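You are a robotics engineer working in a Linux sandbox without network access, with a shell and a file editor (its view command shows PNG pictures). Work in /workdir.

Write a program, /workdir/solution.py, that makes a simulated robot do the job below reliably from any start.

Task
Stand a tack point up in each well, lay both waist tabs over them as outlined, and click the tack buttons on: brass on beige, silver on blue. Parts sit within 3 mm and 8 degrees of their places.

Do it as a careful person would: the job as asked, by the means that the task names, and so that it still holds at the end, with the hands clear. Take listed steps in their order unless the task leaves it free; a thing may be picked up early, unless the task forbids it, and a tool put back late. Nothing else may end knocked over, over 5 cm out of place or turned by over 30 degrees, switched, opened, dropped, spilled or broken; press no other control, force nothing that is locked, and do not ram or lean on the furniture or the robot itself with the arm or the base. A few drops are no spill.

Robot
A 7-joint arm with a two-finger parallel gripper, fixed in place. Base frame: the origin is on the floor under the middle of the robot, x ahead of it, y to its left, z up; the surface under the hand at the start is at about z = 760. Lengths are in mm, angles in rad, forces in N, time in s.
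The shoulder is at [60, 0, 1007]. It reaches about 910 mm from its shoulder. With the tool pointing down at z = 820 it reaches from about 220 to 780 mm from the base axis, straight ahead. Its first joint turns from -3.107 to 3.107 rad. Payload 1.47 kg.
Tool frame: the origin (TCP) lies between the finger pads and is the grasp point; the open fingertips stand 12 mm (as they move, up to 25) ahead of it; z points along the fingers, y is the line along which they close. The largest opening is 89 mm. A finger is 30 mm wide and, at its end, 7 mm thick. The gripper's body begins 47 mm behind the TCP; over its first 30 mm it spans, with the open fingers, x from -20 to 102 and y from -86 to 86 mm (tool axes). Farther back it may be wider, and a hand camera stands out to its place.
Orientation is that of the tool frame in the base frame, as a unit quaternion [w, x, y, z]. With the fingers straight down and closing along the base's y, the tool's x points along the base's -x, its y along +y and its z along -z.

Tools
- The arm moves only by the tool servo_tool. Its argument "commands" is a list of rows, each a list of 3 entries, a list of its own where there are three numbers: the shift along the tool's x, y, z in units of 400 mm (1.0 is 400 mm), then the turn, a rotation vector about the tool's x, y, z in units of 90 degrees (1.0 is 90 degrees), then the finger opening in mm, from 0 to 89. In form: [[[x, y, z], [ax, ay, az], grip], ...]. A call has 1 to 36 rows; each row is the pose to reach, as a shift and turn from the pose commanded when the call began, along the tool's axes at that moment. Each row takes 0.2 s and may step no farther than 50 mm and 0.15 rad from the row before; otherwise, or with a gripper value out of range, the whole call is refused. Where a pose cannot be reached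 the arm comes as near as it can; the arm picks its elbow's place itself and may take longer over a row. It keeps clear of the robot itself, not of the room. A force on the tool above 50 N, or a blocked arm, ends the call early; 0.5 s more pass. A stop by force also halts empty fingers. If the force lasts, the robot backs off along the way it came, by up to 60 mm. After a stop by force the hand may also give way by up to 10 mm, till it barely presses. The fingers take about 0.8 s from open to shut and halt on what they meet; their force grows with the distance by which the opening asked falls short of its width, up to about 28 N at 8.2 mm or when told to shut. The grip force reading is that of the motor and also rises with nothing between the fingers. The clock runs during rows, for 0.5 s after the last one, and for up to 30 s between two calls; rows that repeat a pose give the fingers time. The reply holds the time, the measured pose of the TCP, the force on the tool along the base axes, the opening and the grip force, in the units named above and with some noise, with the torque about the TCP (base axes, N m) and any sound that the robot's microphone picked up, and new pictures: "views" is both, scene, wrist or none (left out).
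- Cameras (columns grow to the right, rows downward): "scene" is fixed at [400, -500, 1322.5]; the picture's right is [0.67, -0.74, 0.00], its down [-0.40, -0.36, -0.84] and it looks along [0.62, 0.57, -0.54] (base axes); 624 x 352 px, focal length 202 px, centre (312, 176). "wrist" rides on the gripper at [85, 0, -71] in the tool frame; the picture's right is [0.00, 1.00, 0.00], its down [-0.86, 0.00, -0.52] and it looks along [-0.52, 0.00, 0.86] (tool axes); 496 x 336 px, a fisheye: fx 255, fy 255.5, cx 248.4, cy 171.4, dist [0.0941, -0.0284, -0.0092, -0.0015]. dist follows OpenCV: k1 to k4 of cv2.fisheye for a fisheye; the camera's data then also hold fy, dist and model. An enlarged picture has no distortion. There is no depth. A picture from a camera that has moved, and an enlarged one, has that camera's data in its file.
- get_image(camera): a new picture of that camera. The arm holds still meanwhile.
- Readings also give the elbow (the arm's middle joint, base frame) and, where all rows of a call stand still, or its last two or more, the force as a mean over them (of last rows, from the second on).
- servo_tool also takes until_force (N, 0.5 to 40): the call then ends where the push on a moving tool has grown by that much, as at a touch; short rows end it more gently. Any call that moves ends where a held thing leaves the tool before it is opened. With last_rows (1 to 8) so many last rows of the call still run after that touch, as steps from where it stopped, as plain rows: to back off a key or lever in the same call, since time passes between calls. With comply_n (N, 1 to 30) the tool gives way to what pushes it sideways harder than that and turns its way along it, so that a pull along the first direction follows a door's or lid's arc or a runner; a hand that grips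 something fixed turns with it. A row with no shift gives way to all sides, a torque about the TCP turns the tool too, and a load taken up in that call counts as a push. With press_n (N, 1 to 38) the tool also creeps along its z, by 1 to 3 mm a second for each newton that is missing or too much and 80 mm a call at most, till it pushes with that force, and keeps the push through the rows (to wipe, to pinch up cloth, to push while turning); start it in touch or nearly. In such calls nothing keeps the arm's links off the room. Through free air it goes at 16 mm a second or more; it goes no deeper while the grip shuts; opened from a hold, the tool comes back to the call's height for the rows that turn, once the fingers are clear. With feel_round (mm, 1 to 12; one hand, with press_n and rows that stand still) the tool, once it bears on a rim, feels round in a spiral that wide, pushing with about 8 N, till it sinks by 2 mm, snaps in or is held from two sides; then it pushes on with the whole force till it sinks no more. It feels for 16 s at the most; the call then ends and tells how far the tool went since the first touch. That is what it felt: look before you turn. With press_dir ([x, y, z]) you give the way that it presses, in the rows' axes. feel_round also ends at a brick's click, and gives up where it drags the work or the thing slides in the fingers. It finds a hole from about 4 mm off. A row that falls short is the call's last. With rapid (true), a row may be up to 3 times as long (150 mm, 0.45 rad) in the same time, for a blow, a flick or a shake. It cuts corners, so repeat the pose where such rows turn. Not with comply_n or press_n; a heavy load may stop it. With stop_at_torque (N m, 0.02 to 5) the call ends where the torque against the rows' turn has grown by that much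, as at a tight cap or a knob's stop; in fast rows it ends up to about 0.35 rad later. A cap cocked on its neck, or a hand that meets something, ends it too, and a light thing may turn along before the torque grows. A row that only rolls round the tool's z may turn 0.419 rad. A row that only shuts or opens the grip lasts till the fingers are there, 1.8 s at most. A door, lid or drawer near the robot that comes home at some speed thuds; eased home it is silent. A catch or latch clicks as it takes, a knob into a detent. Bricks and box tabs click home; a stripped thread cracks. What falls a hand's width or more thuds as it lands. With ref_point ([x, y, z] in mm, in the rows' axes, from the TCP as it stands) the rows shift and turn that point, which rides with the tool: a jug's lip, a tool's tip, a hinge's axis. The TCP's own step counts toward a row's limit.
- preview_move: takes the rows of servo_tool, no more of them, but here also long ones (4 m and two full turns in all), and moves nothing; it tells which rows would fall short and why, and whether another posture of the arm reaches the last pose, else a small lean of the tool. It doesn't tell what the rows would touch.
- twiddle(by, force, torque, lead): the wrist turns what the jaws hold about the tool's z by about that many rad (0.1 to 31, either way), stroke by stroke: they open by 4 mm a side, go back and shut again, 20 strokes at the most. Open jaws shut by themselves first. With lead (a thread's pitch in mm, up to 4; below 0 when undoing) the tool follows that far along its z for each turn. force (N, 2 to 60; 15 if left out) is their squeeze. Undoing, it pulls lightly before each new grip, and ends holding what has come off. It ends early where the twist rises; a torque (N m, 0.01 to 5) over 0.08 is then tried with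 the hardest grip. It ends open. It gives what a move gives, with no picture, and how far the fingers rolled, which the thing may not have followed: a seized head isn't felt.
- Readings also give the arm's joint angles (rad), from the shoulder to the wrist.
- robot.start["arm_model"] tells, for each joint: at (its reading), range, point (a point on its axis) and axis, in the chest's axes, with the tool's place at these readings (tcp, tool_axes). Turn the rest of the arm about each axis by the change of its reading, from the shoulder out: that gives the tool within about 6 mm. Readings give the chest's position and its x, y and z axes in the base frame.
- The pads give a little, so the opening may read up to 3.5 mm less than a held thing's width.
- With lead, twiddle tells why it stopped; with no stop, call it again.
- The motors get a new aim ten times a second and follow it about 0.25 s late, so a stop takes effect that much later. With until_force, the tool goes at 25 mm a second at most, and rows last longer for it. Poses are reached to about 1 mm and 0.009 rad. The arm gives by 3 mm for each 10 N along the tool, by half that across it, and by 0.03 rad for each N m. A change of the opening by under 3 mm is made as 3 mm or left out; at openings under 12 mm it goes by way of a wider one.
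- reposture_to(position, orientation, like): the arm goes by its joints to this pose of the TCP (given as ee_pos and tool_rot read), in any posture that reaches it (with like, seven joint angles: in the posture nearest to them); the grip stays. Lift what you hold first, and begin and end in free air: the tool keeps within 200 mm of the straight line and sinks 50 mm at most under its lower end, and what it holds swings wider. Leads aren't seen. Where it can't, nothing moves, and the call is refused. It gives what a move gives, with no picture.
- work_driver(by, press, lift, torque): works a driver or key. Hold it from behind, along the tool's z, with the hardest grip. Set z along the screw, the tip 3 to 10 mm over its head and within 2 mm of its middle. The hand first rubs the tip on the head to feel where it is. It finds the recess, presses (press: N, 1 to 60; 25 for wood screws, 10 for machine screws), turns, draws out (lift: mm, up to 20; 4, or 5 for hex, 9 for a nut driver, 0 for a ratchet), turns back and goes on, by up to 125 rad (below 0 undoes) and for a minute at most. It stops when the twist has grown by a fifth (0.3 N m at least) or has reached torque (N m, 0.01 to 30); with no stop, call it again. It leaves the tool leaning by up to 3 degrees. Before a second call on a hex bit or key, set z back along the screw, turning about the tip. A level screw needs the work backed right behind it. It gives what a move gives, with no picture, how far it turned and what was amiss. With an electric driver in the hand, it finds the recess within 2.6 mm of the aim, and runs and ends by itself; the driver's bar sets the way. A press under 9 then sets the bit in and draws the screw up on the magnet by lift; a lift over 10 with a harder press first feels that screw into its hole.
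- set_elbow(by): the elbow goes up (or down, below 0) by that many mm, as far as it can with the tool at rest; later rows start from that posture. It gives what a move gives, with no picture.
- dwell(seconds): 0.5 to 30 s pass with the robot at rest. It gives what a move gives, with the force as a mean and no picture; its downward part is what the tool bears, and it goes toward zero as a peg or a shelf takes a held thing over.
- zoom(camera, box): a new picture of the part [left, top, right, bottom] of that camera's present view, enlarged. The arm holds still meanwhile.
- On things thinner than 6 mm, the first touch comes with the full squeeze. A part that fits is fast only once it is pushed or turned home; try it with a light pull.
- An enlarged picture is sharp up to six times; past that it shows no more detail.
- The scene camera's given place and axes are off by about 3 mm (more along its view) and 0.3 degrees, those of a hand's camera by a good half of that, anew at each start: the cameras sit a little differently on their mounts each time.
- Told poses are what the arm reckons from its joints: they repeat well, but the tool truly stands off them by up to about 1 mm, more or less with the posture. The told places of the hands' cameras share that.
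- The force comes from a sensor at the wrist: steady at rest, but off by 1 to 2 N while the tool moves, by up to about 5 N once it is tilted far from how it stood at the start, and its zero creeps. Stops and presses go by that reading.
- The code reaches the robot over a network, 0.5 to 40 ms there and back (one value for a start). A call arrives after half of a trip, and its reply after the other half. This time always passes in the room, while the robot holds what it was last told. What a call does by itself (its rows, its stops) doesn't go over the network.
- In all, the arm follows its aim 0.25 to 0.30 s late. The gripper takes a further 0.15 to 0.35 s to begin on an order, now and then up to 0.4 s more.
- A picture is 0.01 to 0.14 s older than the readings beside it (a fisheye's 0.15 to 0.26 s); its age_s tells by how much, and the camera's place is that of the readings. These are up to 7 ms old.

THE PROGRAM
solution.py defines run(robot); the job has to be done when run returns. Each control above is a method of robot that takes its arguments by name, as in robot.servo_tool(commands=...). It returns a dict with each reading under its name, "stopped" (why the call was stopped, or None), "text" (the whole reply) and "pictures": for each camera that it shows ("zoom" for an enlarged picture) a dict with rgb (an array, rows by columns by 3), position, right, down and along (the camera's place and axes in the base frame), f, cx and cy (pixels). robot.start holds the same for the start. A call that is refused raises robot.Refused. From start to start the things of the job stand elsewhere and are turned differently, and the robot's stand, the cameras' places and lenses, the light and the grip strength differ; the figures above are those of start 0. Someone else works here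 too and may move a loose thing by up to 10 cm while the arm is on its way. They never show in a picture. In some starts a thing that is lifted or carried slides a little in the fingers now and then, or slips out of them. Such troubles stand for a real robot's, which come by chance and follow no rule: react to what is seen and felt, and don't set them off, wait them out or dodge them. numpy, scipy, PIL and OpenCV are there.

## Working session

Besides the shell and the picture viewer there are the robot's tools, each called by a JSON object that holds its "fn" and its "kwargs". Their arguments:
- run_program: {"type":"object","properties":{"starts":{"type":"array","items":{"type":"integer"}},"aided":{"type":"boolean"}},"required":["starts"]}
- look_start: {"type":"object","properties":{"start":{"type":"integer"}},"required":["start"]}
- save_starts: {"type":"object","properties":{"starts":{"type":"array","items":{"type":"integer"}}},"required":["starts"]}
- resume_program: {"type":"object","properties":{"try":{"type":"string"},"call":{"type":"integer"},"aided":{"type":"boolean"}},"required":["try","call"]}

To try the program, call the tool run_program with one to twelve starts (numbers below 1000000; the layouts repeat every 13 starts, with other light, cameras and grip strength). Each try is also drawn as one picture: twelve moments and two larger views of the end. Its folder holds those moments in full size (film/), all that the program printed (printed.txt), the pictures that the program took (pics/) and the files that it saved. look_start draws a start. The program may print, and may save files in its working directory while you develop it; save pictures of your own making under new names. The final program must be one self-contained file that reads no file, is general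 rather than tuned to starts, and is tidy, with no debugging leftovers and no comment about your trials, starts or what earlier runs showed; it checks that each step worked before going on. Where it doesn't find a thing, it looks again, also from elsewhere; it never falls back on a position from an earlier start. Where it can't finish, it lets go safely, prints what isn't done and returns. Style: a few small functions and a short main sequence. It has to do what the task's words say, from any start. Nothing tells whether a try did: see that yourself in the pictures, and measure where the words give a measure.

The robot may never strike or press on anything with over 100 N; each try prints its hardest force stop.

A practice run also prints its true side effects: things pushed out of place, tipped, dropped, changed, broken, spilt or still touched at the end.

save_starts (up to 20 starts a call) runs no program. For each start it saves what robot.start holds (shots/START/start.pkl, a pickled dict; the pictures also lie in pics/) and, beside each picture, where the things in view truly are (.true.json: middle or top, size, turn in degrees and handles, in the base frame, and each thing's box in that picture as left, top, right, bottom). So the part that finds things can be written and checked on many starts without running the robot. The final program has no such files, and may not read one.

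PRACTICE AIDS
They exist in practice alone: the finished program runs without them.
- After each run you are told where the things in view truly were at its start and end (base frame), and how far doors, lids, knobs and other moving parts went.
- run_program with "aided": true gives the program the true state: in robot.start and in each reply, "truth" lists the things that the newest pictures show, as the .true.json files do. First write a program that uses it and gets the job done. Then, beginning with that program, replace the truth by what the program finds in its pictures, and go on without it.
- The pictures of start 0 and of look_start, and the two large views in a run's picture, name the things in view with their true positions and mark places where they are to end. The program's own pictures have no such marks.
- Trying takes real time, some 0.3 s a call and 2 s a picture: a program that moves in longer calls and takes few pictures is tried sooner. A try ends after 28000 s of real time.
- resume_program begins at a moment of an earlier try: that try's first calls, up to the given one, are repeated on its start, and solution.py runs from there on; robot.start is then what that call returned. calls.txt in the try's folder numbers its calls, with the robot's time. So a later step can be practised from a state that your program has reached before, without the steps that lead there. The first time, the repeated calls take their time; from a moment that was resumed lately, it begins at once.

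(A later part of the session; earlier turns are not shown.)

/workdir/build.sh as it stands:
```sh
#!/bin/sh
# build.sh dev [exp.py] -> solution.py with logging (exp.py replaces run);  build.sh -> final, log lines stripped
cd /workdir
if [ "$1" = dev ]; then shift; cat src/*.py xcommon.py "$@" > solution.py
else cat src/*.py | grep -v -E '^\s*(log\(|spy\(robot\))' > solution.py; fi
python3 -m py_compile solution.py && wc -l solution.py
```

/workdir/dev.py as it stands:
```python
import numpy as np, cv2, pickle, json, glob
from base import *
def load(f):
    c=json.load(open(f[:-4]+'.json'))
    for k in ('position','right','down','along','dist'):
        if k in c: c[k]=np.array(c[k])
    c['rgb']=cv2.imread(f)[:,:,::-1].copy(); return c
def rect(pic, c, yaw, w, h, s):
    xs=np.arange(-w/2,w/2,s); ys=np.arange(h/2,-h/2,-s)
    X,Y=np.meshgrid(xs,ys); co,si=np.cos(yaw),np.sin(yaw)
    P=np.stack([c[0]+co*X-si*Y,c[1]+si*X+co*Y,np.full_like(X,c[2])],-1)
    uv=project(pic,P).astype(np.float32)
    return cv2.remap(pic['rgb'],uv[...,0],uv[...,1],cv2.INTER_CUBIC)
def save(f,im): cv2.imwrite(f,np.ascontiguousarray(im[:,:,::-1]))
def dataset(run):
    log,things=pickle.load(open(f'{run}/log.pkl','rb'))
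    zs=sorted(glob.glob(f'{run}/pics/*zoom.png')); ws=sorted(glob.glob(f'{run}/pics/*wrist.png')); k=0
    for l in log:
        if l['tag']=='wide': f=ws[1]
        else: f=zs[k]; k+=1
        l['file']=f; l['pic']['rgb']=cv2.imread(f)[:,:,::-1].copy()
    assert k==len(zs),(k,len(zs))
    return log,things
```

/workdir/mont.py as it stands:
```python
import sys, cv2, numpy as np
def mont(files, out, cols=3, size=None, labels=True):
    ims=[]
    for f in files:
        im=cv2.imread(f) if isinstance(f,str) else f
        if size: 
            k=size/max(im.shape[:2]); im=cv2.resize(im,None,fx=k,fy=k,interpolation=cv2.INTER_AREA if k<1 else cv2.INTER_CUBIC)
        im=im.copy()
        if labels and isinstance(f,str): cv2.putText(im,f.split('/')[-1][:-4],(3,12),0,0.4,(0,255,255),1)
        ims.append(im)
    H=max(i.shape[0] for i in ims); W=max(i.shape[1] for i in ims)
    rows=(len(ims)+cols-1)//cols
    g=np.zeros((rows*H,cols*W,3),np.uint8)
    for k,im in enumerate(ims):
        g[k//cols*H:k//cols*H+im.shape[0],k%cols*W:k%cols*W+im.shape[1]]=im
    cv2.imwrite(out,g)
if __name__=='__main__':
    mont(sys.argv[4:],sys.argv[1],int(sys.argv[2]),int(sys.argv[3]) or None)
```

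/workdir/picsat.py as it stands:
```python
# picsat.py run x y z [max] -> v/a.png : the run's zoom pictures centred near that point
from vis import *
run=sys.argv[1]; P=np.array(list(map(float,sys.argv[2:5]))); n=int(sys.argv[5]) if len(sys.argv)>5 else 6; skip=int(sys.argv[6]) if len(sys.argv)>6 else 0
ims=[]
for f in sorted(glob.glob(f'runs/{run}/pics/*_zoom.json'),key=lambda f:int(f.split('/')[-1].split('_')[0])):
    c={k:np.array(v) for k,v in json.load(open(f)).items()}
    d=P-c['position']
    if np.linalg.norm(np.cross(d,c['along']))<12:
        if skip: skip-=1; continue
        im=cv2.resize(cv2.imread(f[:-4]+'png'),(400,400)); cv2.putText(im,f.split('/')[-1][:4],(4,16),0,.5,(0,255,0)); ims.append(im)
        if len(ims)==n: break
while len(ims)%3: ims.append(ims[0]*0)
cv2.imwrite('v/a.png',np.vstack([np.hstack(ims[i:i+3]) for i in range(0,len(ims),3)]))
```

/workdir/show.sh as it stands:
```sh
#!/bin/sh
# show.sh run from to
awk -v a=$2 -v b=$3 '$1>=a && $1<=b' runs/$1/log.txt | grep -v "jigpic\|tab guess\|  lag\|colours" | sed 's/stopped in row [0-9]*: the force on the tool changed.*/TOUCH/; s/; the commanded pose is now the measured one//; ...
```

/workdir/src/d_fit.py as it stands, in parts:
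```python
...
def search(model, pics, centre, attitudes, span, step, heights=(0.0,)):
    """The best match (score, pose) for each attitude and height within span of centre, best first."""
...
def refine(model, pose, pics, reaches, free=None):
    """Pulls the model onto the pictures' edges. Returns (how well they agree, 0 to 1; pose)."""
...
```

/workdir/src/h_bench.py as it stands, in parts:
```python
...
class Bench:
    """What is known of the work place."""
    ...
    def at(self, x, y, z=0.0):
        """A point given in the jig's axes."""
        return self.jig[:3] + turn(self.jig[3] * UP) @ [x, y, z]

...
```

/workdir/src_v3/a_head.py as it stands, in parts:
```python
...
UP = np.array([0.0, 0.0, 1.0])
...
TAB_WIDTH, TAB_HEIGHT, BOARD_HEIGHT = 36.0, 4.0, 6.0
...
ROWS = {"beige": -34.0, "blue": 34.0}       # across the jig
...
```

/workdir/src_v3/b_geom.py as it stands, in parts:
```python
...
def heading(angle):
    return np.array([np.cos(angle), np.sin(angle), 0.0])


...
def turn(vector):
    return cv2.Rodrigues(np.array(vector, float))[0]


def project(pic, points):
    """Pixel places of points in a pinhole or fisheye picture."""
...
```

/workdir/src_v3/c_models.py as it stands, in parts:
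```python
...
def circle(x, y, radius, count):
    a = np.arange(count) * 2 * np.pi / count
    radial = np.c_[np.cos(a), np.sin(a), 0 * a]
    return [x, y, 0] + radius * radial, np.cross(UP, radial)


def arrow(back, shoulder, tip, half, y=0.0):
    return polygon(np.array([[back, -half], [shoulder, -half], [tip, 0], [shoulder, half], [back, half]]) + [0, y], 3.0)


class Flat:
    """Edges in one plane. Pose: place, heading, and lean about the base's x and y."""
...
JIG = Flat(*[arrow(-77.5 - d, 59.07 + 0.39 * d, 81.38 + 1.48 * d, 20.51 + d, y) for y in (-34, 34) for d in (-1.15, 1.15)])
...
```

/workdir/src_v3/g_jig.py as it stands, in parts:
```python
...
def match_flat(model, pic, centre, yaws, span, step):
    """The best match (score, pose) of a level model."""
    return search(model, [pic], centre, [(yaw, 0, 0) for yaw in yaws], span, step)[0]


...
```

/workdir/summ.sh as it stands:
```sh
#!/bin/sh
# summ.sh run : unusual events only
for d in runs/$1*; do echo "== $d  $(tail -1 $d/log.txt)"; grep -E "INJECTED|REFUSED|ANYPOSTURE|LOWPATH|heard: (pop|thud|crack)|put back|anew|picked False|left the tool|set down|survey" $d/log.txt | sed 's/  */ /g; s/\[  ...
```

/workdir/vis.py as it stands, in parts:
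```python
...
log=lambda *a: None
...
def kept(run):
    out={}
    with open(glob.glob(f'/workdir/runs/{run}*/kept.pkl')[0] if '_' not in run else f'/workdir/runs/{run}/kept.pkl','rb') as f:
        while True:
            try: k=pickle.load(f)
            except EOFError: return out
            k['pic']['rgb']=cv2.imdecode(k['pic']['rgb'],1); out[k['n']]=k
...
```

{"fn": "resume_program", "kwargs": {"try": "032_start56", "call": 919, "aided": true}}

```text
start 56: the program ran to its end; ended at 1582 s after 127 calls; force stops 0; side effects: none; picture: runs/033_start56/film.png
truly, at the start (base frame, mm): button jig middle [191.0, 545.0, 766.0], turned -45.0 degrees; beige waist tab middle [84.0, 650.0, 774.0], turned 50.0 degrees; copper tack middle [37.0, 525.0, 767.0], turned 41.0 degrees; copper tack middle [361.0, 409.0, 773.0], turned -105.0 degrees; blue waist tab middle [29.0, 696.0, 774.0], turned 50.0 degrees; copper tack middle [94.0, 478.0, 767.0], turned 48.0 degrees; copper tack middle [110.0, 452.0, 767.0], turned 132.0 degrees; brass tack button middle [428.0, 421.0, 765.0], turned 109.0 degrees; brass tack button middle [272.0, 285.0, 771.0], turned -149.0 degrees; brass tack button middle [478.0, 433.0, 765.0], turned 57.0 degrees; silver tack button middle [291.0, 350.0, 771.0], turned -152.0 degrees; silver tack button middle [200.0, 406.0, 765.0], turned 52.0 degrees; silver tack button middle [281.0, 406.0, 771.0], turned 122.0 degrees; green button board middle [310.0, 366.0, 763.0], turned -48.0 degrees; tab rest middle [54.0, 670.0, 766.0], turned -40.0 degrees; denim patch middle [244.0, 693.0, 763.0], its own corners [[191.0, 678.0, 761.0], [255.0, 650.0, 761.0], [294.0, 708.0, 761.0], [232.0, 736.0, 761.0]], 100%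 lying open
truly, at the end (base frame, mm): button jig middle [213.0, 524.0, 766.0], turned -45.0 degrees; beige waist tab middle [190.0, 497.0, 775.0], turned -44.0 degrees; copper tack middle [180.0, 507.0, 777.0], turned 121.0 degrees; copper tack middle [219.0, 470.0, 777.0], turned 169.0 degrees; copper tack middle [267.0, 518.0, 777.0], turned 32.0 degrees; blue waist tab middle [238.0, 545.0, 775.0], turned -44.0 degrees; copper tack middle [228.0, 556.0, 777.0], turned -122.0 degrees; brass tack button middle [428.0, 421.0, 765.0], turned 109.0 degrees; brass tack button middle [272.0, 285.0, 771.0], turned -149.0 degrees; brass tack button middle [478.0, 433.0, 765.0], turned 57.0 degrees; silver tack button middle [200.0, 584.0, 783.0], turned 119.0 degrees; silver tack button middle [200.0, 406.0, 765.0], turned 52.0 degrees; silver tack button middle [281.0, 406.0, 771.0], turned 122.0 degrees; denim patch middle [244.0, 693.0, 763.0], its own corners [[191.0, 678.0, 761.0], [255.0, 650.0, 761.0], [294.0, 708.0, 761.0], [232.0, 736.0, 761.0]], 100% lying open; tab rest middle [54.0, 671.0, 766.0], turned -40.0 degrees; twill facing strip middle [350.0, 671.0, 763.0], its own corners [[251.0, 630.0, 761.0], [290.0, 587.0, 761.0], [444.0, 716.0, 766.0], [407.0, 758.0, 761.0]], 100% lying open
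truly, parts that move: sliders drawer slides from 0 (shut) to 110 (open) mm: 0 at the start, 0 to 0 on the way, 0 at the end; spares drawer slides from 0 (shut) to 110 (open) mm: 0 at the start, 0 to 0 on the way, 0 at the end; thimbles drawer slides from 0 (shut) to 110 (open) mm: 0 at the start, 0 to 0 on the way, 0 at the end
True [array([199.15, 584.56, 777.14]), array([226.45, 555.18, 777.14]), array([265.66, 517.41, 777.14])]
[202.37 583.46 777.14]
[229.13 555.31 777.14]
[268.58 517.84 777.14]
[('copper', [267.0, 518.0, 777.0], 0, 32.0), ('blue w', [238.0, 545.0, 775.0], 0, -44.0), ('copper', [228.0, 556.0, 777.0], 0, -122.0), ('brass ', [428.0, 421.0, 765.0], 0, 109.0), ('brass ', [478.0, 433.0, 765.0], 0, 57.0), ('silver', [200.0, 584.0, 783.0], 0, 119.0)]
```

```bash
cd /workdir && ./build.sh dev
```

```text
1328 solution.py
```

{"fn": "run_program", "kwargs": {"starts": [65,68,64,73]}}

```text
start 65: the program ran to its end; ended at 1371 s after 872 calls; force stops 0; side effects: none; picture: runs/034_start65/film.png
truly, at the start (base frame, mm): button jig middle [365.0, 531.0, 766.0], turned -45.0 degrees; beige waist tab middle [260.0, 611.0, 774.0], turned 50.0 degrees; copper tack middle [438.0, 318.0, 773.0], turned -125.0 degrees; copper tack middle [312.0, 360.0, 767.0], turned -88.0 degrees; blue waist tab middle [205.0, 658.0, 774.0], turned 50.0 degrees; copper tack middle [489.0, 235.0, 767.0], turned -47.0 degrees; copper tack middle [243.0, 519.0, 767.0], turned -32.0 degrees; copper tack middle [531.0, 550.0, 767.0], turned -83.0 degrees; brass tack button middle [360.0, 355.0, 765.0], turned -33.0 degrees; brass tack button middle [525.0, 266.0, 765.0], turned 95.0 degrees; brass tack button middle [397.0, 288.0, 765.0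], turned 72.0 degrees; silver tack button middle [276.0, 403.0, 765.0], turned -72.0 degrees; silver tack button middle [185.0, 508.0, 765.0], turned 15.0 degrees; silver tack button middle [339.0, 422.0, 765.0], turned 0.0 degrees; green button board middle [485.0, 365.0, 763.0], turned -45.0 degrees
truly, at the end (base frame, mm): button jig middle [365.0, 531.0, 766.0], turned -45.0 degrees; beige waist tab middle [341.0, 504.0, 775.0], turned -45.0 degrees; blue waist tab middle [390.0, 552.0, 775.0], turned -45.0 degrees; brass tack button middle [370.0, 477.0, 783.0], turned -137.0 degrees; brass tack button middle [332.0, 515.0, 783.0], turned 18.0 degrees; brass tack button middle [304.0, 544.0, 783.0], turned 37.0 degrees; silver tack button middle [352.0, 592.0, 783.0], turned -130.0 degrees; silver tack button middle [418.0, 525.0, 783.0], turned 86.0 degrees; silver tack button middle [380.0, 563.0, 783.0], turned 5.0 degrees; denim patch middle [421.0, 658.0, 763.0], its own corners [[368.0, 643.0, 761.0], [432.0, 615.0, 761.0], [471.0, 672.0, 761.0], [409.0, 701.0, 761.0]], 100% lying open; twill facing strip middle [527.0, 636.0, 763.0], its own corners [[428.0, 594.0, 761.0], [466.0, 552.0, 761.0], [621.0, 681.0, 766.0], [583.0, 723.0, 761.0]], 100% lying open; green button board middle [485.0, 365.0, 763.0], turned -45.0 degrees; pencil middle [615.0, 474.0, 764.0], turned -51.0 degrees; tab rest middle [230.0, 632.0, 766.0], turned -40.0 degrees; empty bobbin middle [478.0, 741.0, 770.0], turned -45.0 degrees; black bobbin middle [514.0, 731.0, 770.0], turned -45.0 degrees
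truly, parts that move: sliders drawer slides from 0 (shut) to 110 (open) mm: 0 at the start, 0 to 0 on the way, 0 at the end

start 68: the program ran to its end; ended at 1700 s after 1055 calls; force stops 0; side effects: none; picture: runs/034_start68/film.png
truly, at the start (base frame, mm): button jig middle [407.0, 404.0, 766.0], turned -50.0 degrees; beige waist tab middle [291.0, 479.0, 774.0], turned 46.0 degrees; blue waist tab middle [239.0, 528.0, 774.0], turned 46.0 degrees; copper tack middle [329.0, 287.0, 767.0], turned -29.0 degrees; brass tack button middle [572.0, 381.0, 765.0], turned -117.0 degrees; brass tack button middle [619.0, 329.0, 765.0], turned -166.0 degrees; brass tack button middle [380.0, 242.0, 765.0], turned -111.0 degrees; silver tack button middle [620.0, 222.0, 765.0], turned 126.0 degrees; silver tack button middle [412.0, 172.0, 765.0], turned -134.0 degrees; silver tack button middle [533.0, 419.0, 765.0], turned 124.0 degrees; tab rest middle [263.0, 501.0, 766.0], turned -44.0 degrees; denim patch middle [456.0, 552.0, 763.0], its own corners [[403.0, 537.0, 761.0], [467.0, 508.0, 761.0], [507.0, 566.0, 761.0], [445.0, 595.0, 761.0]], 100% lying open; green button board middle [520.0, 259.0, 763.0], turned -45.0 degrees
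truly, at the end (base frame, mm): button jig middle [407.0, 404.0, 766.0], turned -50.0 degrees; beige waist tab middle [381.0, 380.0, 775.0], turned -50.0 degrees; blue waist tab middle [434.0, 422.0, 775.0], turned -50.0 degrees; brass tack button middle [373.0, 391.0, 783.0], turned 151.0 degrees; brass tack button middle [347.0, 421.0, 783.0], turned 53.0 degrees; brass tack button middle [408.0, 350.0, 783.0], turned -102.0 degrees; silver tack button middle [425.0, 434.0, 783.0], turned 37.0 degrees; silver tack button middle [460.0, 393.0, 783.0], turned 178.0 degrees; silver tack button middle [400.0, 465.0, 783.0], turned 63.0 degrees; green button board middle [520.0, 259.0, 763.0], turned -45.0 degrees; denim patch middle [456.0, 552.0, 763.0], its own corners [[403.0, 537.0, 761.0], [467.0, 508.0, 761.0], [507.0, 566.0, 761.0], [445.0, 595.0, 761.0]], 100% lying open; twill facing strip middle [562.0, 530.0, 763.0], its own corners [[463.0, 488.0, 761.0], [502.0, 446.0, 761.0], [656.0, 575.0, 766.0], [619.0, 616.0, 761.0]], 100% lying open; pencil middle [649.0, 366.0, 764.0], turned -51.0 degrees; tab rest middle [263.0, 501.0, 766.0], turned -44.0 degrees; empty bobbin middle [514.0, 634.0, 770.0], turned -45.0 degrees; black bobbin middle [549.0, 625.0, 770.0], turned -45.0 degrees
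truly, parts that move: spares drawer slides from 0 (shut) to 110 (open) mm: 0 at the start, 0 to 0 on the way, 0 at the end

start 64: the program ran to its end; ended at 1231 s after 775 calls; force stops 0; side effects: none; picture: runs/034_start64/film.png
truly, at the start (base frame, mm): button jig middle [259.0, 464.0, 766.0], turned 131.0 degrees; beige waist tab middle [180.0, 595.0, 774.0], turned 29.0 degrees; copper tack middle [307.0, 558.0, 767.0], turned 127.0 degrees; copper tack middle [362.0, 237.0, 767.0], turned 23.0 degrees; copper tack middle [304.0, 315.0, 767.0], turned -57.0 degrees; blue waist tab middle [145.0, 658.0, 774.0], turned 29.0 degrees; copper tack middle [458.0, 351.0, 773.0], turned 41.0 degrees; copper tack middle [425.0, 237.0, 767.0], turned 166.0 degrees; copper tack middle [323.0, 281.0, 767.0], turned -46.0 degrees; brass tack button middle [391.0, 213.0, 765.0], turned 139.0 degrees; brass tack button middle [389.0, 349.0, 771.0], turned -36.0 degrees; brass tack button middle [505.0, 467.0, 765.0], turned 114.0 degrees; silver tack button middle [413.0, 529.0, 765.0], turned 32.0 degrees; silver tack button middle [559.0, 439.0, 768.0], turned 101.0 degrees; silver tack button middle [336.0, 347.0, 771.0], turned -91.0 degrees; green button board middle [414.0, 365.0, 763.0], turned -45.0 degrees
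truly, at the end (base frame, mm): button jig middle [259.0, 465.0, 766.0], turned 131.0 degrees; beige waist tab middle [282.0, 487.0, 775.0], turned 131.0 degrees; blue waist tab middle [232.0, 442.0, 775.0], turned 131.0 degrees; brass tack button middle [257.0, 518.0, 783.0], turned 78.0 degrees; brass tack button middle [318.0, 447.0, 783.0], turned -126.0 degrees; brass tack button middle [292.0, 478.0, 783.0], turned -16.0 degrees; silver tack button middle [241.0, 433.0, 783.0], turned -58.0 degrees; silver tack button middle [205.0, 473.0, 783.0], turned -167.0 degrees; silver tack button middle [267.0, 403.0, 783.0], turned 148.0 degrees; tab rest middle [159.0, 625.0, 766.0], turned -61.0 degrees; denim patch middle [350.0, 658.0, 763.0], its own corners [[297.0, 643.0, 761.0], [361.0, 614.0, 761.0], [401.0, 672.0, 761.0], [339.0, 701.0, 761.0]], 100% lying open; green button board middle [414.0, 365.0, 763.0], turned -45.0 degrees; twill facing strip middle [456.0, 636.0, 763.0], its own corners [[357.0, 594.0, 761.0], [396.0, 552.0, 761.0], [550.0, 681.0, 766.0], [513.0, 723.0, 761.0]], 100% lying open; twill pocket piece middle [282.0, 772.0, 761.0], its own corners [[184.0, 767.0, 761.0], [277.0, 681.0, 761.0], [375.0, 775.0, 761.0], [283.0, 862.0, 761.0]], 100% lying open; empty bobbin middle [408.0, 741.0, 770.0], turned -45.0 degrees; pencil middle [544.0, 474.0, 764.0], turned -51.0 degrees
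truly, parts that move: sliders drawer slides from 0 (shut) to 110 (open) mm: 0 at the start, 0 to 0 on the way, 0 at the end; spares drawer slides from 0 (shut) to 110 (open) mm: 0 at the start, 0 to 0 on the way, 0 at the end

start 73: the program ran to its end; ended at 1474 s after 913 calls; force stops 0; side effects: none; picture: runs/034_start73/film.png
truly, at the start (base frame, mm): button jig middle [374.0, 590.0, 766.0], turned -46.0 degrees; beige waist tab middle [219.0, 641.0, 774.0], turned 51.0 degrees; copper tack middle [562.0, 489.0, 773.0], turned 153.0 degrees; copper tack middle [317.0, 469.0, 767.0], turned 72.0 degrees; copper tack middle [594.0, 397.0, 767.0], turned -23.0 degrees; blue waist tab middle [163.0, 686.0, 774.0], turned 51.0 degrees; copper tack middle [235.0, 562.0, 767.0], turned -75.0 degrees; copper tack middle [511.0, 339.0, 767.0], turned 166.0 degrees; copper tack middle [461.0, 498.0, 773.0], turned -161.0 degrees; brass tack button middle [345.0, 441.0, 765.0], turned -10.0 degrees; brass tack button middle [261.0, 524.0, 765.0], turned 42.0 degrees; brass tack button middle [631.0, 436.0, 765.0], turned -168.0 degrees; silver tack button middle [443.0, 367.0, 771.0], turned 169.0 degrees; silver tack button middle [659.0, 464.0, 765.0], turned 136.0 degrees; silver tack button middle [548.0, 563.0, 765.0], turned 84.0 degrees; green button board middle [485.0, 436.0, 763.0], turned -45.0 degrees
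truly, at the end (base frame, mm): button jig middle [374.0, 590.0, 766.0], turned -46.0 degrees; beige waist tab middle [350.0, 563.0, 775.0], turned -46.0 degrees; blue waist tab middle [398.0, 611.0, 775.0], turned -46.0 degrees; brass tack button middle [378.0, 536.0, 783.0], turned -100.0 degrees; brass tack button middle [313.0, 603.0, 783.0], turned -44.0 degrees; brass tack button middle [341.0, 574.0, 783.0], turned 65.0 degrees; silver tack button middle [389.0, 622.0, 783.0], turned 122.0 degrees; silver tack button middle [427.0, 583.0, 783.0], turned 29.0 degrees; silver tack button middle [361.0, 650.0, 783.0], turned -2.0 degrees; denim patch middle [421.0, 729.0, 763.0], its own corners [[368.0, 714.0, 761.0], [432.0, 685.0, 761.0], [471.0, 743.0, 761.0], [409.0, 771.0, 761.0]], 100% lying open; twill facing strip middle [527.0, 706.0, 763.0], its own corners [[428.0, 665.0, 761.0], [466.0, 623.0, 761.0], [621.0, 751.0, 766.0], [583.0, 793.0, 761.0]], 100% lying open; green button board middle [485.0, 436.0, 763.0], turned -45.0 degrees; pencil middle [615.0, 545.0, 764.0], turned -51.0 degrees; empty bobbin middle [478.0, 811.0, 770.0], turned -45.0 degrees; black bobbin middle [514.0, 801.0, 770.0], turned -45.0 degrees; bobbin dish middle [495.0, 806.0, 769.0], turned -45.0 degrees
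truly, parts that move: sliders drawer slides from 0 (shut) to 110 (open) mm: 0 at the start, 0 to 0 on the way, 0 at the end; spares drawer slides from 0 (shut) to 110 (open) mm: 0 at the start, 0 to 0 on the way, 0 at the end; pins drawer slides from 0 (shut) to 110 (open) mm: 0 at the start, 0 to 0 on the way, 0 at the end
```

```bash
cd /workdir; ./summ.sh 034; for d in runs/034*; do echo $d snaps $(grep -c "heard: snap" $d/log.txt) "printed: $(cat $d/printed.txt)"; done
cat > check.py <<'EOF'
# check.py "<end truth line>" ... : distance of tabs and buttons from their places on the jig
import re,sys,numpy as np
for line in sys.stdin:
    T=[(n.strip(),np.array(c.split(','),float),float(a)) for n,c,a in re.findall(r'([a-z ]+) middle \[([^\]]+)\], turned (-?[\d.]+)',line)]
    if not T: continue
    _,J,a=next(t for t in T if 'jig' in t[0]); c,s=np.cos(np.radians(a)),np.sin(np.radians(a)); out=[]
    for n,p,b in T:
        l=(p-J)[:2]@[[c,-s],[s,c]]
        if 'waist' in n: out.append('%s %.1f %.1f'%(n[:4],l[0]-1.5,l[1]-(34 if 'blue' in n else -34)))
        if 'tack button' in n: out.append('%.1f'%min(np.hypot(l[0]-x,l[1]-(34 if 'silver' in n else -34)) for x in (-52,-12,42)))
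    print(' | '.join(out))
EOF
python3 check.py <<'EOF'
button jig middle [365.0, 531.0, 766.0], turned -45.0 degrees; beige waist tab middle [341.0, 504.0, 775.0], turned -45.0 degrees; blue waist tab middle [390.0, 552.0, 775.0], turned -45.0 degrees; brass tack button middle [370.0, 477.0, 783.0], turned -137.0 degrees; brass tack button middle [332.0, 515.0, 783.0], turned 18.0 degrees; brass tack button middle [304.0, 544.0, 783.0], turned 37.0 degrees; silver tack button middle [352.0, 592.0, 783.0], turned -130.0 degrees; silver tack button middle [418.0, 525.0, 783.0], turned 86.0 degrees; silver tack button middle [380.0, 563.0, 783.0], turned 5.0 degrees
button jig middle [407.0, 404.0, 766.0], turned -50.0 degrees; beige waist tab middle [381.0, 380.0, 775.0], turned -50.0 degrees; blue waist tab middle [434.0, 422.0, 775.0], turned -50.0 degrees; brass tack button middle [373.0, 391.0, 783.0], turned 151.0 degrees; brass tack button middle [347.0, 421.0, 783.0], turned 53.0 degrees; brass tack button middle [408.0, 350.0, 783.0], turned -102.0 degrees; silver tack button middle [425.0, 434.0, 783.0], turned 37.0 degrees; silver tack button middle [460.0, 393.0, 783.0], turned 178.0 degrees; silver tack button middle [400.0, 465.0, 783.0], turned 63.0 degrees
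button jig middle [259.0, 465.0, 766.0], turned 131.0 degrees; beige waist tab middle [282.0, 487.0, 775.0], turned 131.0 degrees; blue waist tab middle [232.0, 442.0, 775.0], turned 131.0 degrees; brass tack button middle [257.0, 518.0, 783.0], turned 78.0 degrees; brass tack button middle [318.0, 447.0, 783.0], turned -126.0 degrees; brass tack button middle [292.0, 478.0, 783.0], turned -16.0 degrees; silver tack button middle [241.0, 433.0, 783.0], turned -58.0 degrees; silver tack button middle [205.0, 473.0, 783.0], turned -167.0 degrees; silver tack button middle [267.0, 403.0, 783.0], turned 148.0 degrees
button jig middle [374.0, 590.0, 766.0], turned -46.0 degrees; beige waist tab middle [350.0, 563.0, 775.0], turned -46.0 degrees; blue waist tab middle [398.0, 611.0, 775.0], turned -46.0 degrees; brass tack button middle [378.0, 536.0, 783.0], turned -100.0 degrees; brass tack button middle [313.0, 603.0, 783.0], turned -44.0 degrees; brass tack button middle [341.0, 574.0, 783.0], turned 65.0 degrees; silver tack button middle [389.0, 622.0, 783.0], turned 122.0 degrees; silver tack button middle [427.0, 583.0, 783.0], turned 29.0 degrees; silver tack button middle [361.0, 650.0, 783.0], turned -2.0 degrees
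EOF
```

```text
== runs/034_start64   775 1231 end
   survey:  69
   jig:  384
   set:  703
== runs/034_start65   872 1372 end
   survey:  69
   jig:  859
   set:  188 406
== runs/034_start68  1054 1700 end
   picked:  259
   survey:  72 557
   jig:  955 1025 1037 1049
   REFUSED:  295
   set:  197 301 434
== runs/034_start73   913 1474 end
   picked:  437
   survey:  73 627
   set:  707 840
runs/034_start64 snaps 6 printed: 
runs/034_start65 snaps 6 printed: 
runs/034_start68 snaps 6 printed: 
runs/034_start73 snaps 6 printed: 
beig 0.6 -2.1 | blue 1.3 -1.5 | 0.7 | 0.6 | 0.3 | 0.3 | 0.8 | 0.8
beig 0.2 -1.3 | blue 2.1 -1.7 | 0.4 | 1.1 | 0.1 | 1.1 | 0.7 | 0.8
beig 0.0 2.2 | blue -1.1 1.5 | 1.0 | 1.3 | 0.6 | 0.7 | 1.6 | 0.6
beig 1.3 -2.0 | blue 0.1 -2.1 | 0.7 | 0.9 | 1.0 | 1.1 | 0.8 | 1.7
```

View /workdir/runs/034_start68/film.png

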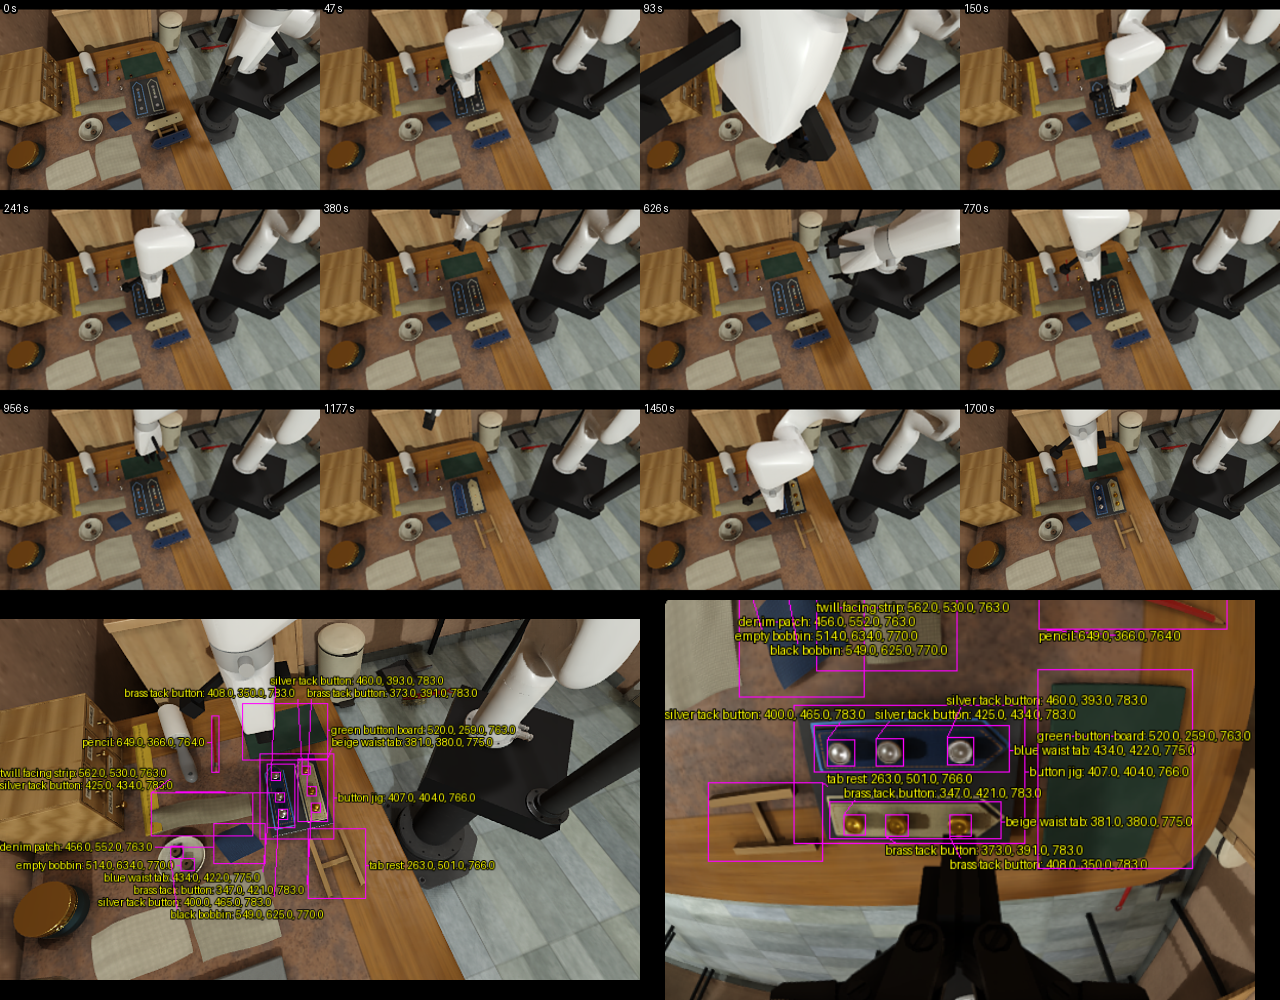

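```bash
cd /workdir && cat > t_shift.py <<'EOF'
from vis import *
OUT=Flat(arrow(-75,57,78,18))
for run in sys.argv[1:]:
    K=kept(run); cur=''; print(run)
    for l in open(f'runs/{run}/log.txt'):
        if '=====' in l: cur=l.split('=====')[1].strip()
        if 'heard: snap' in l: print('      snap')
        if 'jigpic' in l and ('button' in cur or 'blue tab' in cur) and 'last' not in cur:
            k=K[int(l.split('#')[1])]; b=Bench(None); b.jig=refine(JIG,k['data'][0],[k['pic']],(1.5,1,.6,.6),free=[0,1,3])[1]; out=[]
            for name,y in ROWS.items():
                pose=np.r_[b.at(0,y,TAB_HEIGHT),b.jig[3:]]
                s,p=search(OUT,[k['pic']],pose[:3],[pose[3:]+[d,0,0] for d in np.linspace(-.03,.03,7)],3,0.3)[0]
                q,p=refine(OUT,p,[k['pic']],(.6,.4),free=[0,1,3])
                out.append('%s %.2f %s %4.1f'%(name,q,((p[:3]-pose[:3])@turn(b.jig[3]*UP))[:2].round(1),np.degrees(p[3]-pose[3])))
            print('  ',k['call'],cur.ljust(16),'   '.join(out))
EOF
python3 t_shift.py 034_start65
```

```text
034_start65
   524 the blue tab     beige 0.18 [0.2 2.3] -0.5   blue 0.34 [ 2.7 -1.2] -0.3
   544 brass button 1   beige 0.64 [-1.   0.7]  0.2   blue 0.38 [-0.6  0.2]  0.1
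   572 brass button 1   beige 0.33 [-2.8  1. ]  1.1   blue 0.40 [-0.6  0.2]  0.1
   583 brass button 1   beige 0.56 [-1.   0.4]  0.5   blue 0.49 [-0.6 -0.2]  0.3
      snap
   595 brass button 2   beige 0.76 [-0.1 -1.2]  0.2   blue 0.54 [-0.1 -2.3] -0.2
   622 brass button 2   beige 0.76 [-0.1 -1.2]  0.2   blue 0.52 [-0.1 -2.2] -0.2
   632 brass button 2   beige 0.70 [-0.2 -0.8] -0.1   blue 0.51 [-0.2 -2.2] -0.2
      snap
   645 brass button 3   beige 0.69 [ 0.2 -1.3] -0.1   blue 0.38 [0.2 0.2] -0.1
   672 brass button 3   beige 0.68 [-0.2 -1.4] -0.1   blue 0.50 [ 0.1 -0.2]  0.2
   682 brass button 3   beige 0.69 [ 0.5 -1. ]  0.5   blue 0.38 [-0.1  0.3] -0.1
      snap
   694 silver button 1  beige 0.46 [-3. -1.] -0.3   blue 0.72 [-0.5  0.6] -0.1
   721 silver button 1  beige 0.51 [ 0.9 -1.1] -0.2   blue 0.71 [-0.6  0.6] -0.1
   732 silver button 1  beige 0.65 [ 0.8 -1.2]  0.0   blue 0.68 [-0.1  0.4]  0.0
      snap
   744 silver button 2  beige 0.57 [ 1.2 -1.1]  0.1   blue 0.70 [ 0.5 -1.5]  0.1
   771 silver button 2  beige 0.47 [ 1.2 -1.2]  0.0   blue 0.71 [ 0.5 -1.4]  0.0
   781 silver button 2  beige 0.48 [ 1.1 -1.2] -0.1   blue 0.71 [ 0.5 -1.4] -0.0
      snap
   792 silver button 3  beige 0.49 [-0.5 -1.5] -0.6   blue 0.72 [ 0.7 -1.2] -0.5
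   819 silver button 3  beige 0.39 [-0.4 -1.9] -0.8   blue 0.73 [ 0.6 -1.2] -0.5
   829 silver button 3  beige 0.41 [-0.4 -0.6]  0.9   blue 0.64 [ 0.7 -0.6]  0.1
      snap
```

```bash
cd /workdir && grep -h " press " runs/034_start65/log.txt runs/034_start64/log.txt | sed 's/  */ /g' | cut -c1-110; grep -h "anew" runs/034*/log.txt | sed 's/  */ /g' | cut -c1-110;  ./show.sh 034_start68 948 958; ./show.sh 034_start68 1019 1028
```

```text
 588 929 press 15 [-1.0, -2.7, 14.2] [1.11 1.7 0.5 ] 0 None
 589 932 press 22 [-1.6, -3.8, 23.5] [ 1.31 1.3 -0.3 ] 1 None
 637 1014 press 15 [-1.2, -2.9, 14.7] [0.84 1.27 0.5 ] 0 None
 638 1017 press 22 [-1.0, -2.7, 22.2] [0.94 1.17 0.1 ] 0 None
 639 1020 press 30 [-0.5, -0.6, 29.3] [ 0.84 1.07 -0.4 ] 1 None
 687 1097 press 15 [-1.4, -2.2, 14.9] [0.94 1.06 0. ] 0 None
 688 1100 press 22 [-1.5, -2.0, 21.5] [ 0.44 0.96 -0.5 ] 1 None
 737 1176 press 15 [-0.8, -2.7, 15.2] [0.39 0.64 0.4 ] 0 None
 738 1179 press 22 [-1.0, -2.7, 21.9] [ 0.39 0.34 -0.4 ] 1 None
 786 1253 press 15 [-1.4, -2.4, 15.2] [ 1.27 0.71 -0.2 ] 1 None
 834 1330 press 15 [-1.9, -2.1, 15.5] [0.95 0.88 0.4 ] 0 None
 835 1333 press 22 [-2.0, -2.0, 21.5] [0.85 0.68 0.1 ] 0 None
 836 1336 press 30 [-1.7, -1.1, 29.0] [ 0.35 0.78 -0.7 ] 1 None
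 466 725 press 15 [-1.9, -2.6, 15.2] [ 0.26 1.2 -0.5 ] 1 None
 515 807 press 15 [-3.1, -3.4, 14.5] [0.1 1.33 0.3 ] 0 None
 516 810 press 22 [-1.6, -1.6, 20.9] [-0.3 0.53 -0.6 ] 1 None
 564 894 press 15 [-1.9, -3.1, 14.9] [0.84 2.41 0.2 ] 0 None
 565 897 press 22 [-1.8, -2.8, 21.1] [ 1.14 1.71 -0.7 ] 1 None
 614 972 press 15 [-1.6, -2.5, 14.1] [ 0.93 1.44 -0.4 ] 1 None
 663 1052 press 15 [-2.6, -2.3, 13.9] [0.43 1.4 0.2 ] 0 None
 664 1055 press 22 [-2.3, -2.6, 22.6] [ 0.03 0.8 -0.5 ] 1 None
 746 1204 press 15 [-2.5, -3.3, 14.9] [1.1 2.36 0.1 ] 0 None
 747 1207 press 22 [-2.2, -4.0, 23.0] [ 1.1 1.86 -0.8 ] 1 None
 384 600 jig anew 0.34 [372.57 355.42 773.14 2.37 0. 0. ]
 859 1359 jig anew 0.82 [365.18 531.21 773.04 5.48 0. 0. ]
 955 1568 jig anew 0.85 [404.13 402.84 773.34 5.41 0. 0. ]
1025 1672 jig anew 0.84 [404.08 402.81 773.34 5.41 0. 0. ]
1037 1684 jig anew 0.85 [403.73 402.93 773.34 5.41 0. 0. ]
1049 1695 jig anew 0.85 [403.85 403.03 773.34 5.41 0. 0. ]
 950 1562 jig 0.71 0.39 [-0.97 -0.5 ] -0.16
 955 1568 jig anew 0.85 [404.13 402.84 773.34 5.41 0. 0. ]
1020 1665 jig 0.72 0.34 [-2.33 -0.89] -1.25
1025 1672 jig anew 0.84 [404.08 402.81 773.34 5.41 0. 0. ]
```

```bash
cd /workdir && grep " cal " runs/034*/log.txt | sed 's/  */ /g'; python3 - <<'EOF'
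from vis import *
K=kept('034_start68'); L=open('runs/034_start68/log.txt').read().split('\n'); ims=[]
for a,l in zip(L,L[1:]):
    if 'jigpic' in l:
        k=K[int(l.split('#')[1])]; w=a.split()
        if k['call']<130 or k['call']>880: print(k['call'],w[3],w[4],k['data'][0][:2].round(1),' '.join(w[5:]))
        if k['call'] in (950,1020): im=k['pic']['rgb'][:,:,::-1].copy(); p=refine(JIG,k['data'][0],[k['pic']],(1,.6,.6),free=[0,1,3])[1]; [cv2.circle(im,(int(q[0]),int(q[1])),0,(0,255,0)) for q in project(k['pic'],JIG.at(p))]; ims.append(cv2.resize(im,(int(500*im.shape[1]/im.shape[0]),500)))
cv2.imwrite('v/a.png',np.hstack(ims))
EOF
```

```text
runs/034_start64/log.txt: 24 42 cal [-1.09 -0.43 1.17] [ 0.07 -0.13 -0.14] [258.21 464.7 773.14 2.29] 0.08 773.14
runs/034_start65/log.txt: 24 42 cal [1.35 0.4 0.36] [-0.1 -0.37 0.38] [365.92 531.37 773.04 5.48] 0.07 773.04
runs/034_start68/log.txt: 27 49 cal [0.61 0.13 2.25] [-0.12 0.03 -0.05] [406.62 402.67 773.34 5.41] 0.08 773.34
runs/034_start73/log.txt: 24 43 cal [ 0.04 -0.05 -0.06] [ 0.07 -0.01 0.11] [373.63 589.84 773.17 5.48] 0.11 773.14
30 0.99 0.84 [406.6 402.7] [ 0.01 -0.07] -0.01
97 0.98 0.83 [406.6 402.6] [0.03 0.01] 0.00
106 0.99 0.84 [406.7 402.6] [-0.08 0.06] 0.01
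110 0.99 0.80 [406.6 402.7] [ 0.04 -0.14] -0.01
889 0.77 0.64 [406.4 402.8] [-0.04 0.08] -0.00
900 0.74 0.61 [406.4 402.9] [-0.08 -0.22] -0.01
928 0.67 0.54 [406.3 402.7] [ 0.48 -0.2 ] -0.03
938 0.70 0.60 [406.8 402.5] [-0.03 0.36] -0.00
950 0.71 0.39 [406.7 402.8] [-0.97 -0.5 ] -0.16
985 0.62 0.42 [406.4 402.9] [-0.55 0.03] -0.54
995 0.70 0.46 [405.8 402.9] [0.24 0.07] 0.17
1008 0.87 0.62 [406.1 403. ] [ 0.76 -0.21] 0.38
1012 0.87 0.60 [406.8 402.8] [-0.26 -0.1 ] -0.02
1016 0.89 0.60 [406.6 402.7] [0.11 0.11] -0.02
1020 0.72 0.34 [406.7 402.8] [-2.33 -0.89] -1.25
1032 0.73 0.35 [406.3 402.9] [-1.1 -0.48] -1.09
1044 0.70 0.37 [406.4 403. ] [-0.51 -0.48] -0.13
```

View /workdir/v/a.png

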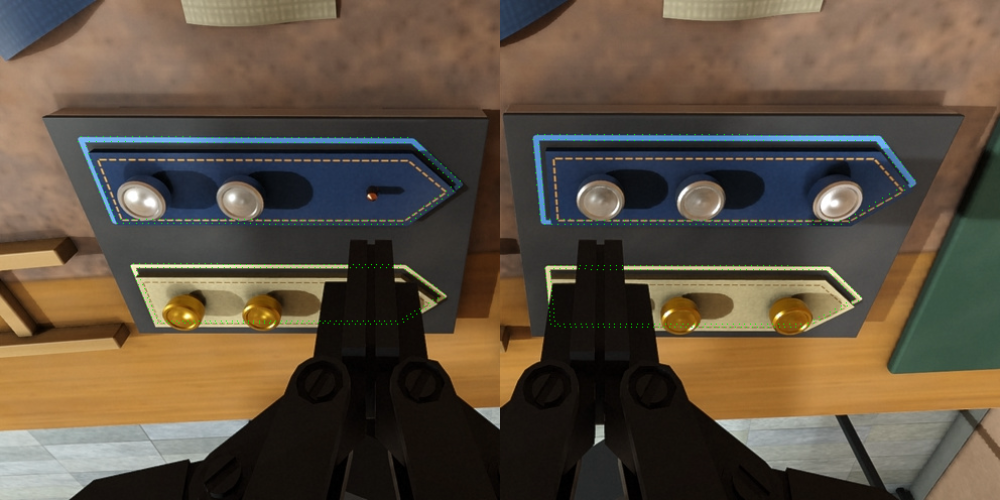

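```bash
cd /workdir && ./show.sh 034_start64 362 400 | cut -c1-140; ./show.sh 034_start68 235 305 | grep -v identify | cut -c1-140
```

```text
 365 561 tab 0.95 [142.85 657.94 775.84] [29.02 0.58 0.32] 
 371 578 tab near 0.97 -3.50 36.00 [142.71 657.9 775.84] [29.04 0.58 0.32] 
 373 584 lower [-0.36 -0.21 -0.5 ] 
 374 586 shut 36.10 [-1.2, -0.5, 0.2]
 379 594 jig 0.52 0.28 [-0.24 -1.43] -1.51
 384 600 jig anew 0.34 [372.57 355.42 773.14 2.37 0. 0. ]
 235 367 upright 15 -inf 0.89 [-0.56 -0.14 0. ] #15
 235 367 lean 0.26
 235 367 ===== tack 3 of the beige row
 238 370 jig 0.99 0.82 [0.01 0.05] 0.01
 239 370 upright 15 -inf 0.44 [0.04 0.15 0. ] #17
 239 370 try tack 0.69 [571.23 163.11]
 251 386 grasp 0.60 0.40 w 4.00 pitch 0.00 rel 0.00 left 0.00 roll -1.59 [-11. 0. 23.1]
 257 405 near 0.07 [6.08 -2.55 0. ] 
 259 408 picked False 18.50
 270 423 try tack 0.64 [681.11 298.24]
 281 445 grasp 6.56 3.88 w 14.00 pitch 52.17 rel -12.03 left 52.97 roll -0.21 [-18.35 -0.31 20. ]
 284 452 spot [279.58 378.7 760. ] 45.00
 290 468 near 0.78 [0.63 0.15 0. ] 
 292 474 lower [0.1 0.04 0.21] 
 293 475 shut 14.10 [-0.1, 0.0, 0.1]
 295 479 picked True 14.10
 295 479 REFUSED reposture_to no way there; nothing moved [0.8 0.12 -0.14 2.52 0.22 -0.42 -0.31] [522. 315. 940.] [297. 393. 940.] [0.036, 0
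 301 497 lower [-0.07 0.48 2.58] TOUCH
 301 497 set down [-0.07 0.48 2.58] roll 0.33 14.10 
```

```bash
cd /workdir && ./show.sh 034_start64 384 425 | cut -c1-140; python3 picsat.py 034_start64 258 465 773 30 >/dev/null; python3 - <<'EOF'
from vis import *
K=kept('034_start64'); k=[k for k in K.values() if k['call']==379][0]
im=k['pic']['rgb'][:,:,::-1].copy(); ims=[im]
for f in sorted(glob.glob('runs/034_start64/pics/*_zoom.json'),key=lambda f:int(f.split('/')[-1].split('_')[0])):
    c=json.load(open(f)); n=int(f.split('/')[-1].split('_')[0])
    if 395<n<440 and c['position'][2]>1100 and c['f']<560: ims.append(cv2.imread(f[:-4]+'png')); print(n,c['position'],c['f'])
cv2.imwrite('v/a.png',np.hstack([cv2.resize(im,(int(400*im.shape[1]/im.shape[0]),400)) for im in ims[:3]]))
EOF
```

```text
 384 600 jig anew 0.34 [372.57 355.42 773.14 2.37 0. 0. ]
 404 635 upright 15 -inf 0.77 [-0.11 -0.54 0. ] #44
 405 635 upright 15 -inf 0.76 [0.42 0.26 0. ] #45
 406 635 upright 15 -inf 0.80 [0.62 0.25 0. ] #46
 407 635 tab in hand 0.67 [3.86 -0.02 18.27] [5.39 -0.45 18.1 ] [-0.3 0.02 0.31] 
 413 648 lower [-0.15 0.16 2.38] TOUCH
 417 653 covered 0.68 #48
 418 653 upright 8 -inf 0.92 [-0.19 -0.55 0. ] #49
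 419 653 upright 8 -inf 0.90 [0.32 0.21 0. ] #50
 420 653 upright 8 -inf 0.90 [0.59 0.19 0. ] #51
 420 653 ===== brass button 1
 423 657 jig 0.80 0.63 [0.33 0.05] 0.03
 424 657 upright 11 -inf 0.10 [4.06 -3.95 0. ] #53
 424 657 try brass button 0.91 [386.56 349.2 ]
431 [294.8, 552.0, 1162.4] 378.5
```

View /workdir/v/a.png

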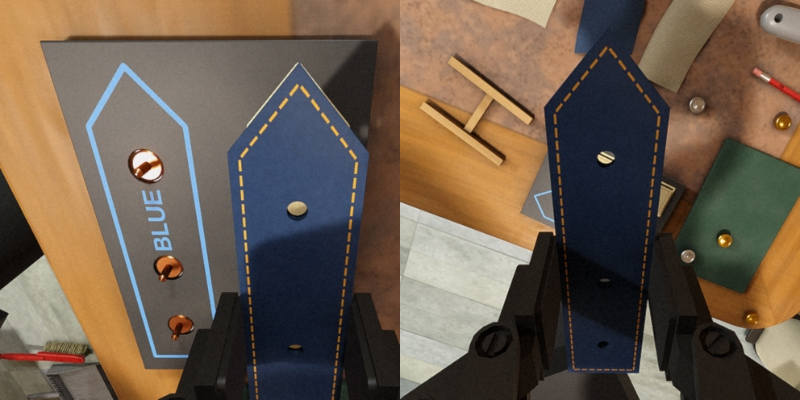

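```bash
cd /workdir && cat > t_stay.py <<'EOF'
from vis import *
rng=np.random.default_rng(0); out=[]
for run in sys.argv[1:]:
    K=kept(run); cur=''
    for l in open(f'runs/{run}/log.txt'):
        if '=====' in l: cur=l.split('=====')[1].strip()
        if 'jigpic' in l and 'tab' not in cur and (rng.random()<.4 or 'silver' in cur):
            k=K[int(l.split('#')[1])]; true=k['data'][0]
            for moved in (0,1,1):
                a=rng.choice([0,np.pi,rng.uniform(0,7),rng.uniform(0,7)])+true[3]
                known=true+moved*np.r_[rng.choice([rng.uniform(5,25),rng.uniform(10,100)])*heading(a),rng.choice([0,rng.normal(0,.05)]),0,0]
                s,pose=match_flat(JIG,k['pic'],known[:3],known[3]+np.linspace(-.04,.04,7),9,.6)
                q,pose=refine(JIG,pose,[k['pic']],(1,.6,.6),free=[0,1,3])
                out.append((moved,'button' in cur,s,q,np.linalg.norm(pose[:2]-known[:2]),abs(pose[3]-known[3]),np.linalg.norm(true[:2]-known[:2])))
pickle.dump(np.array(out),open(f'v/stay{len(sys.argv)}.pkl','wb'))
EOF
python3 t_stay.py 034_start64 034_start65 034_start68 023_start40 023_start43 & python3 t_stay.py 034_start73 023_start44 023_start46 023_start48; wait; python3 - <<'EOF'
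import pickle,numpy as np
np.set_printoptions(suppress=True,precision=2,linewidth=170)
A=np.vstack([pickle.load(open(f'v/stay{n}.pkl','rb')) for n in (5,6)])
for tabs in (0,1):
    B=A[(A[:,0]==0)&(A[:,1]==tabs)]; print('stayed tabs',tabs,len(B),'score',np.percentile(B[:,2],[0,2,10,50]),'q',np.percentile(B[:,3],[0,2,10,50]),'shift',np.percentile(B[:,4],[50,90,98,100]),'turn',np.percentile(B[:,5],[90,100]))
    B=A[(A[:,0]==1)&(A[:,1]==tabs)]; n=len(B); B=B[(B[:,4]<4)&(B[:,5]<.04)]; print(' moved',n,'near',len(B)); print(B[np.argsort(-B[:,2])][:8,2:])
B=A[(A[:,0]==0)&(A[:,1]==1)]
for lo,hi in ((0,.4),(.4,.5),(.5,.6),(.6,1)): C=B[(B[:,3]>lo)&(B[:,3]<=hi)]; print(lo,len(C),np.percentile(C[:,4],[50,100]),np.percentile(C[:,2],[0,50]))
EOF
```

```text
stayed tabs 0 78 score [0.76 0.77 0.78 0.89] q [0.64 0.67 0.69 0.75] shift [0.19 0.44 0.6  0.68] turn [0. 0.]
 moved 156 near 7
[[ 0.4   0.59  3.3   0.01 21.84]
 [ 0.38  0.59  3.83  0.02 19.33]
 [ 0.38  0.55  3.13  0.03 21.49]
 [ 0.37  0.59  3.15  0.   21.56]
 [ 0.23  0.41  1.81  0.02 61.39]
 [ 0.22  0.47  2.51  0.04 34.72]
 [ 0.21  0.44  2.69  0.   77.27]]
stayed tabs 1 149 score [0.6  0.62 0.66 0.73] q [0.29 0.33 0.38 0.59] shift [0.33 2.51 2.87 3.37] turn [0.01 0.03]
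 moved 298 near 7
[[ 0.3   0.25  3.11  0.04 63.94]
 [ 0.29  0.49  3.88  0.   24.38]
 [ 0.26  0.5   1.19  0.   48.04]
 [ 0.25  0.27  0.85  0.03 53.79]
 [ 0.15  0.3   2.59  0.   70.45]
 [ 0.08  0.33  1.45  0.   96.57]
 [ 0.06  0.2   3.31  0.01 98.89]]
0 18 [1.4  3.21] [0.61 0.71]
0.4 12 [2.49 3.37] [0.6  0.69]
0.5 51 [0.36 3.02] [0.62 0.71]
0.6 68 [0.24 2.86] [0.68 0.86]
```

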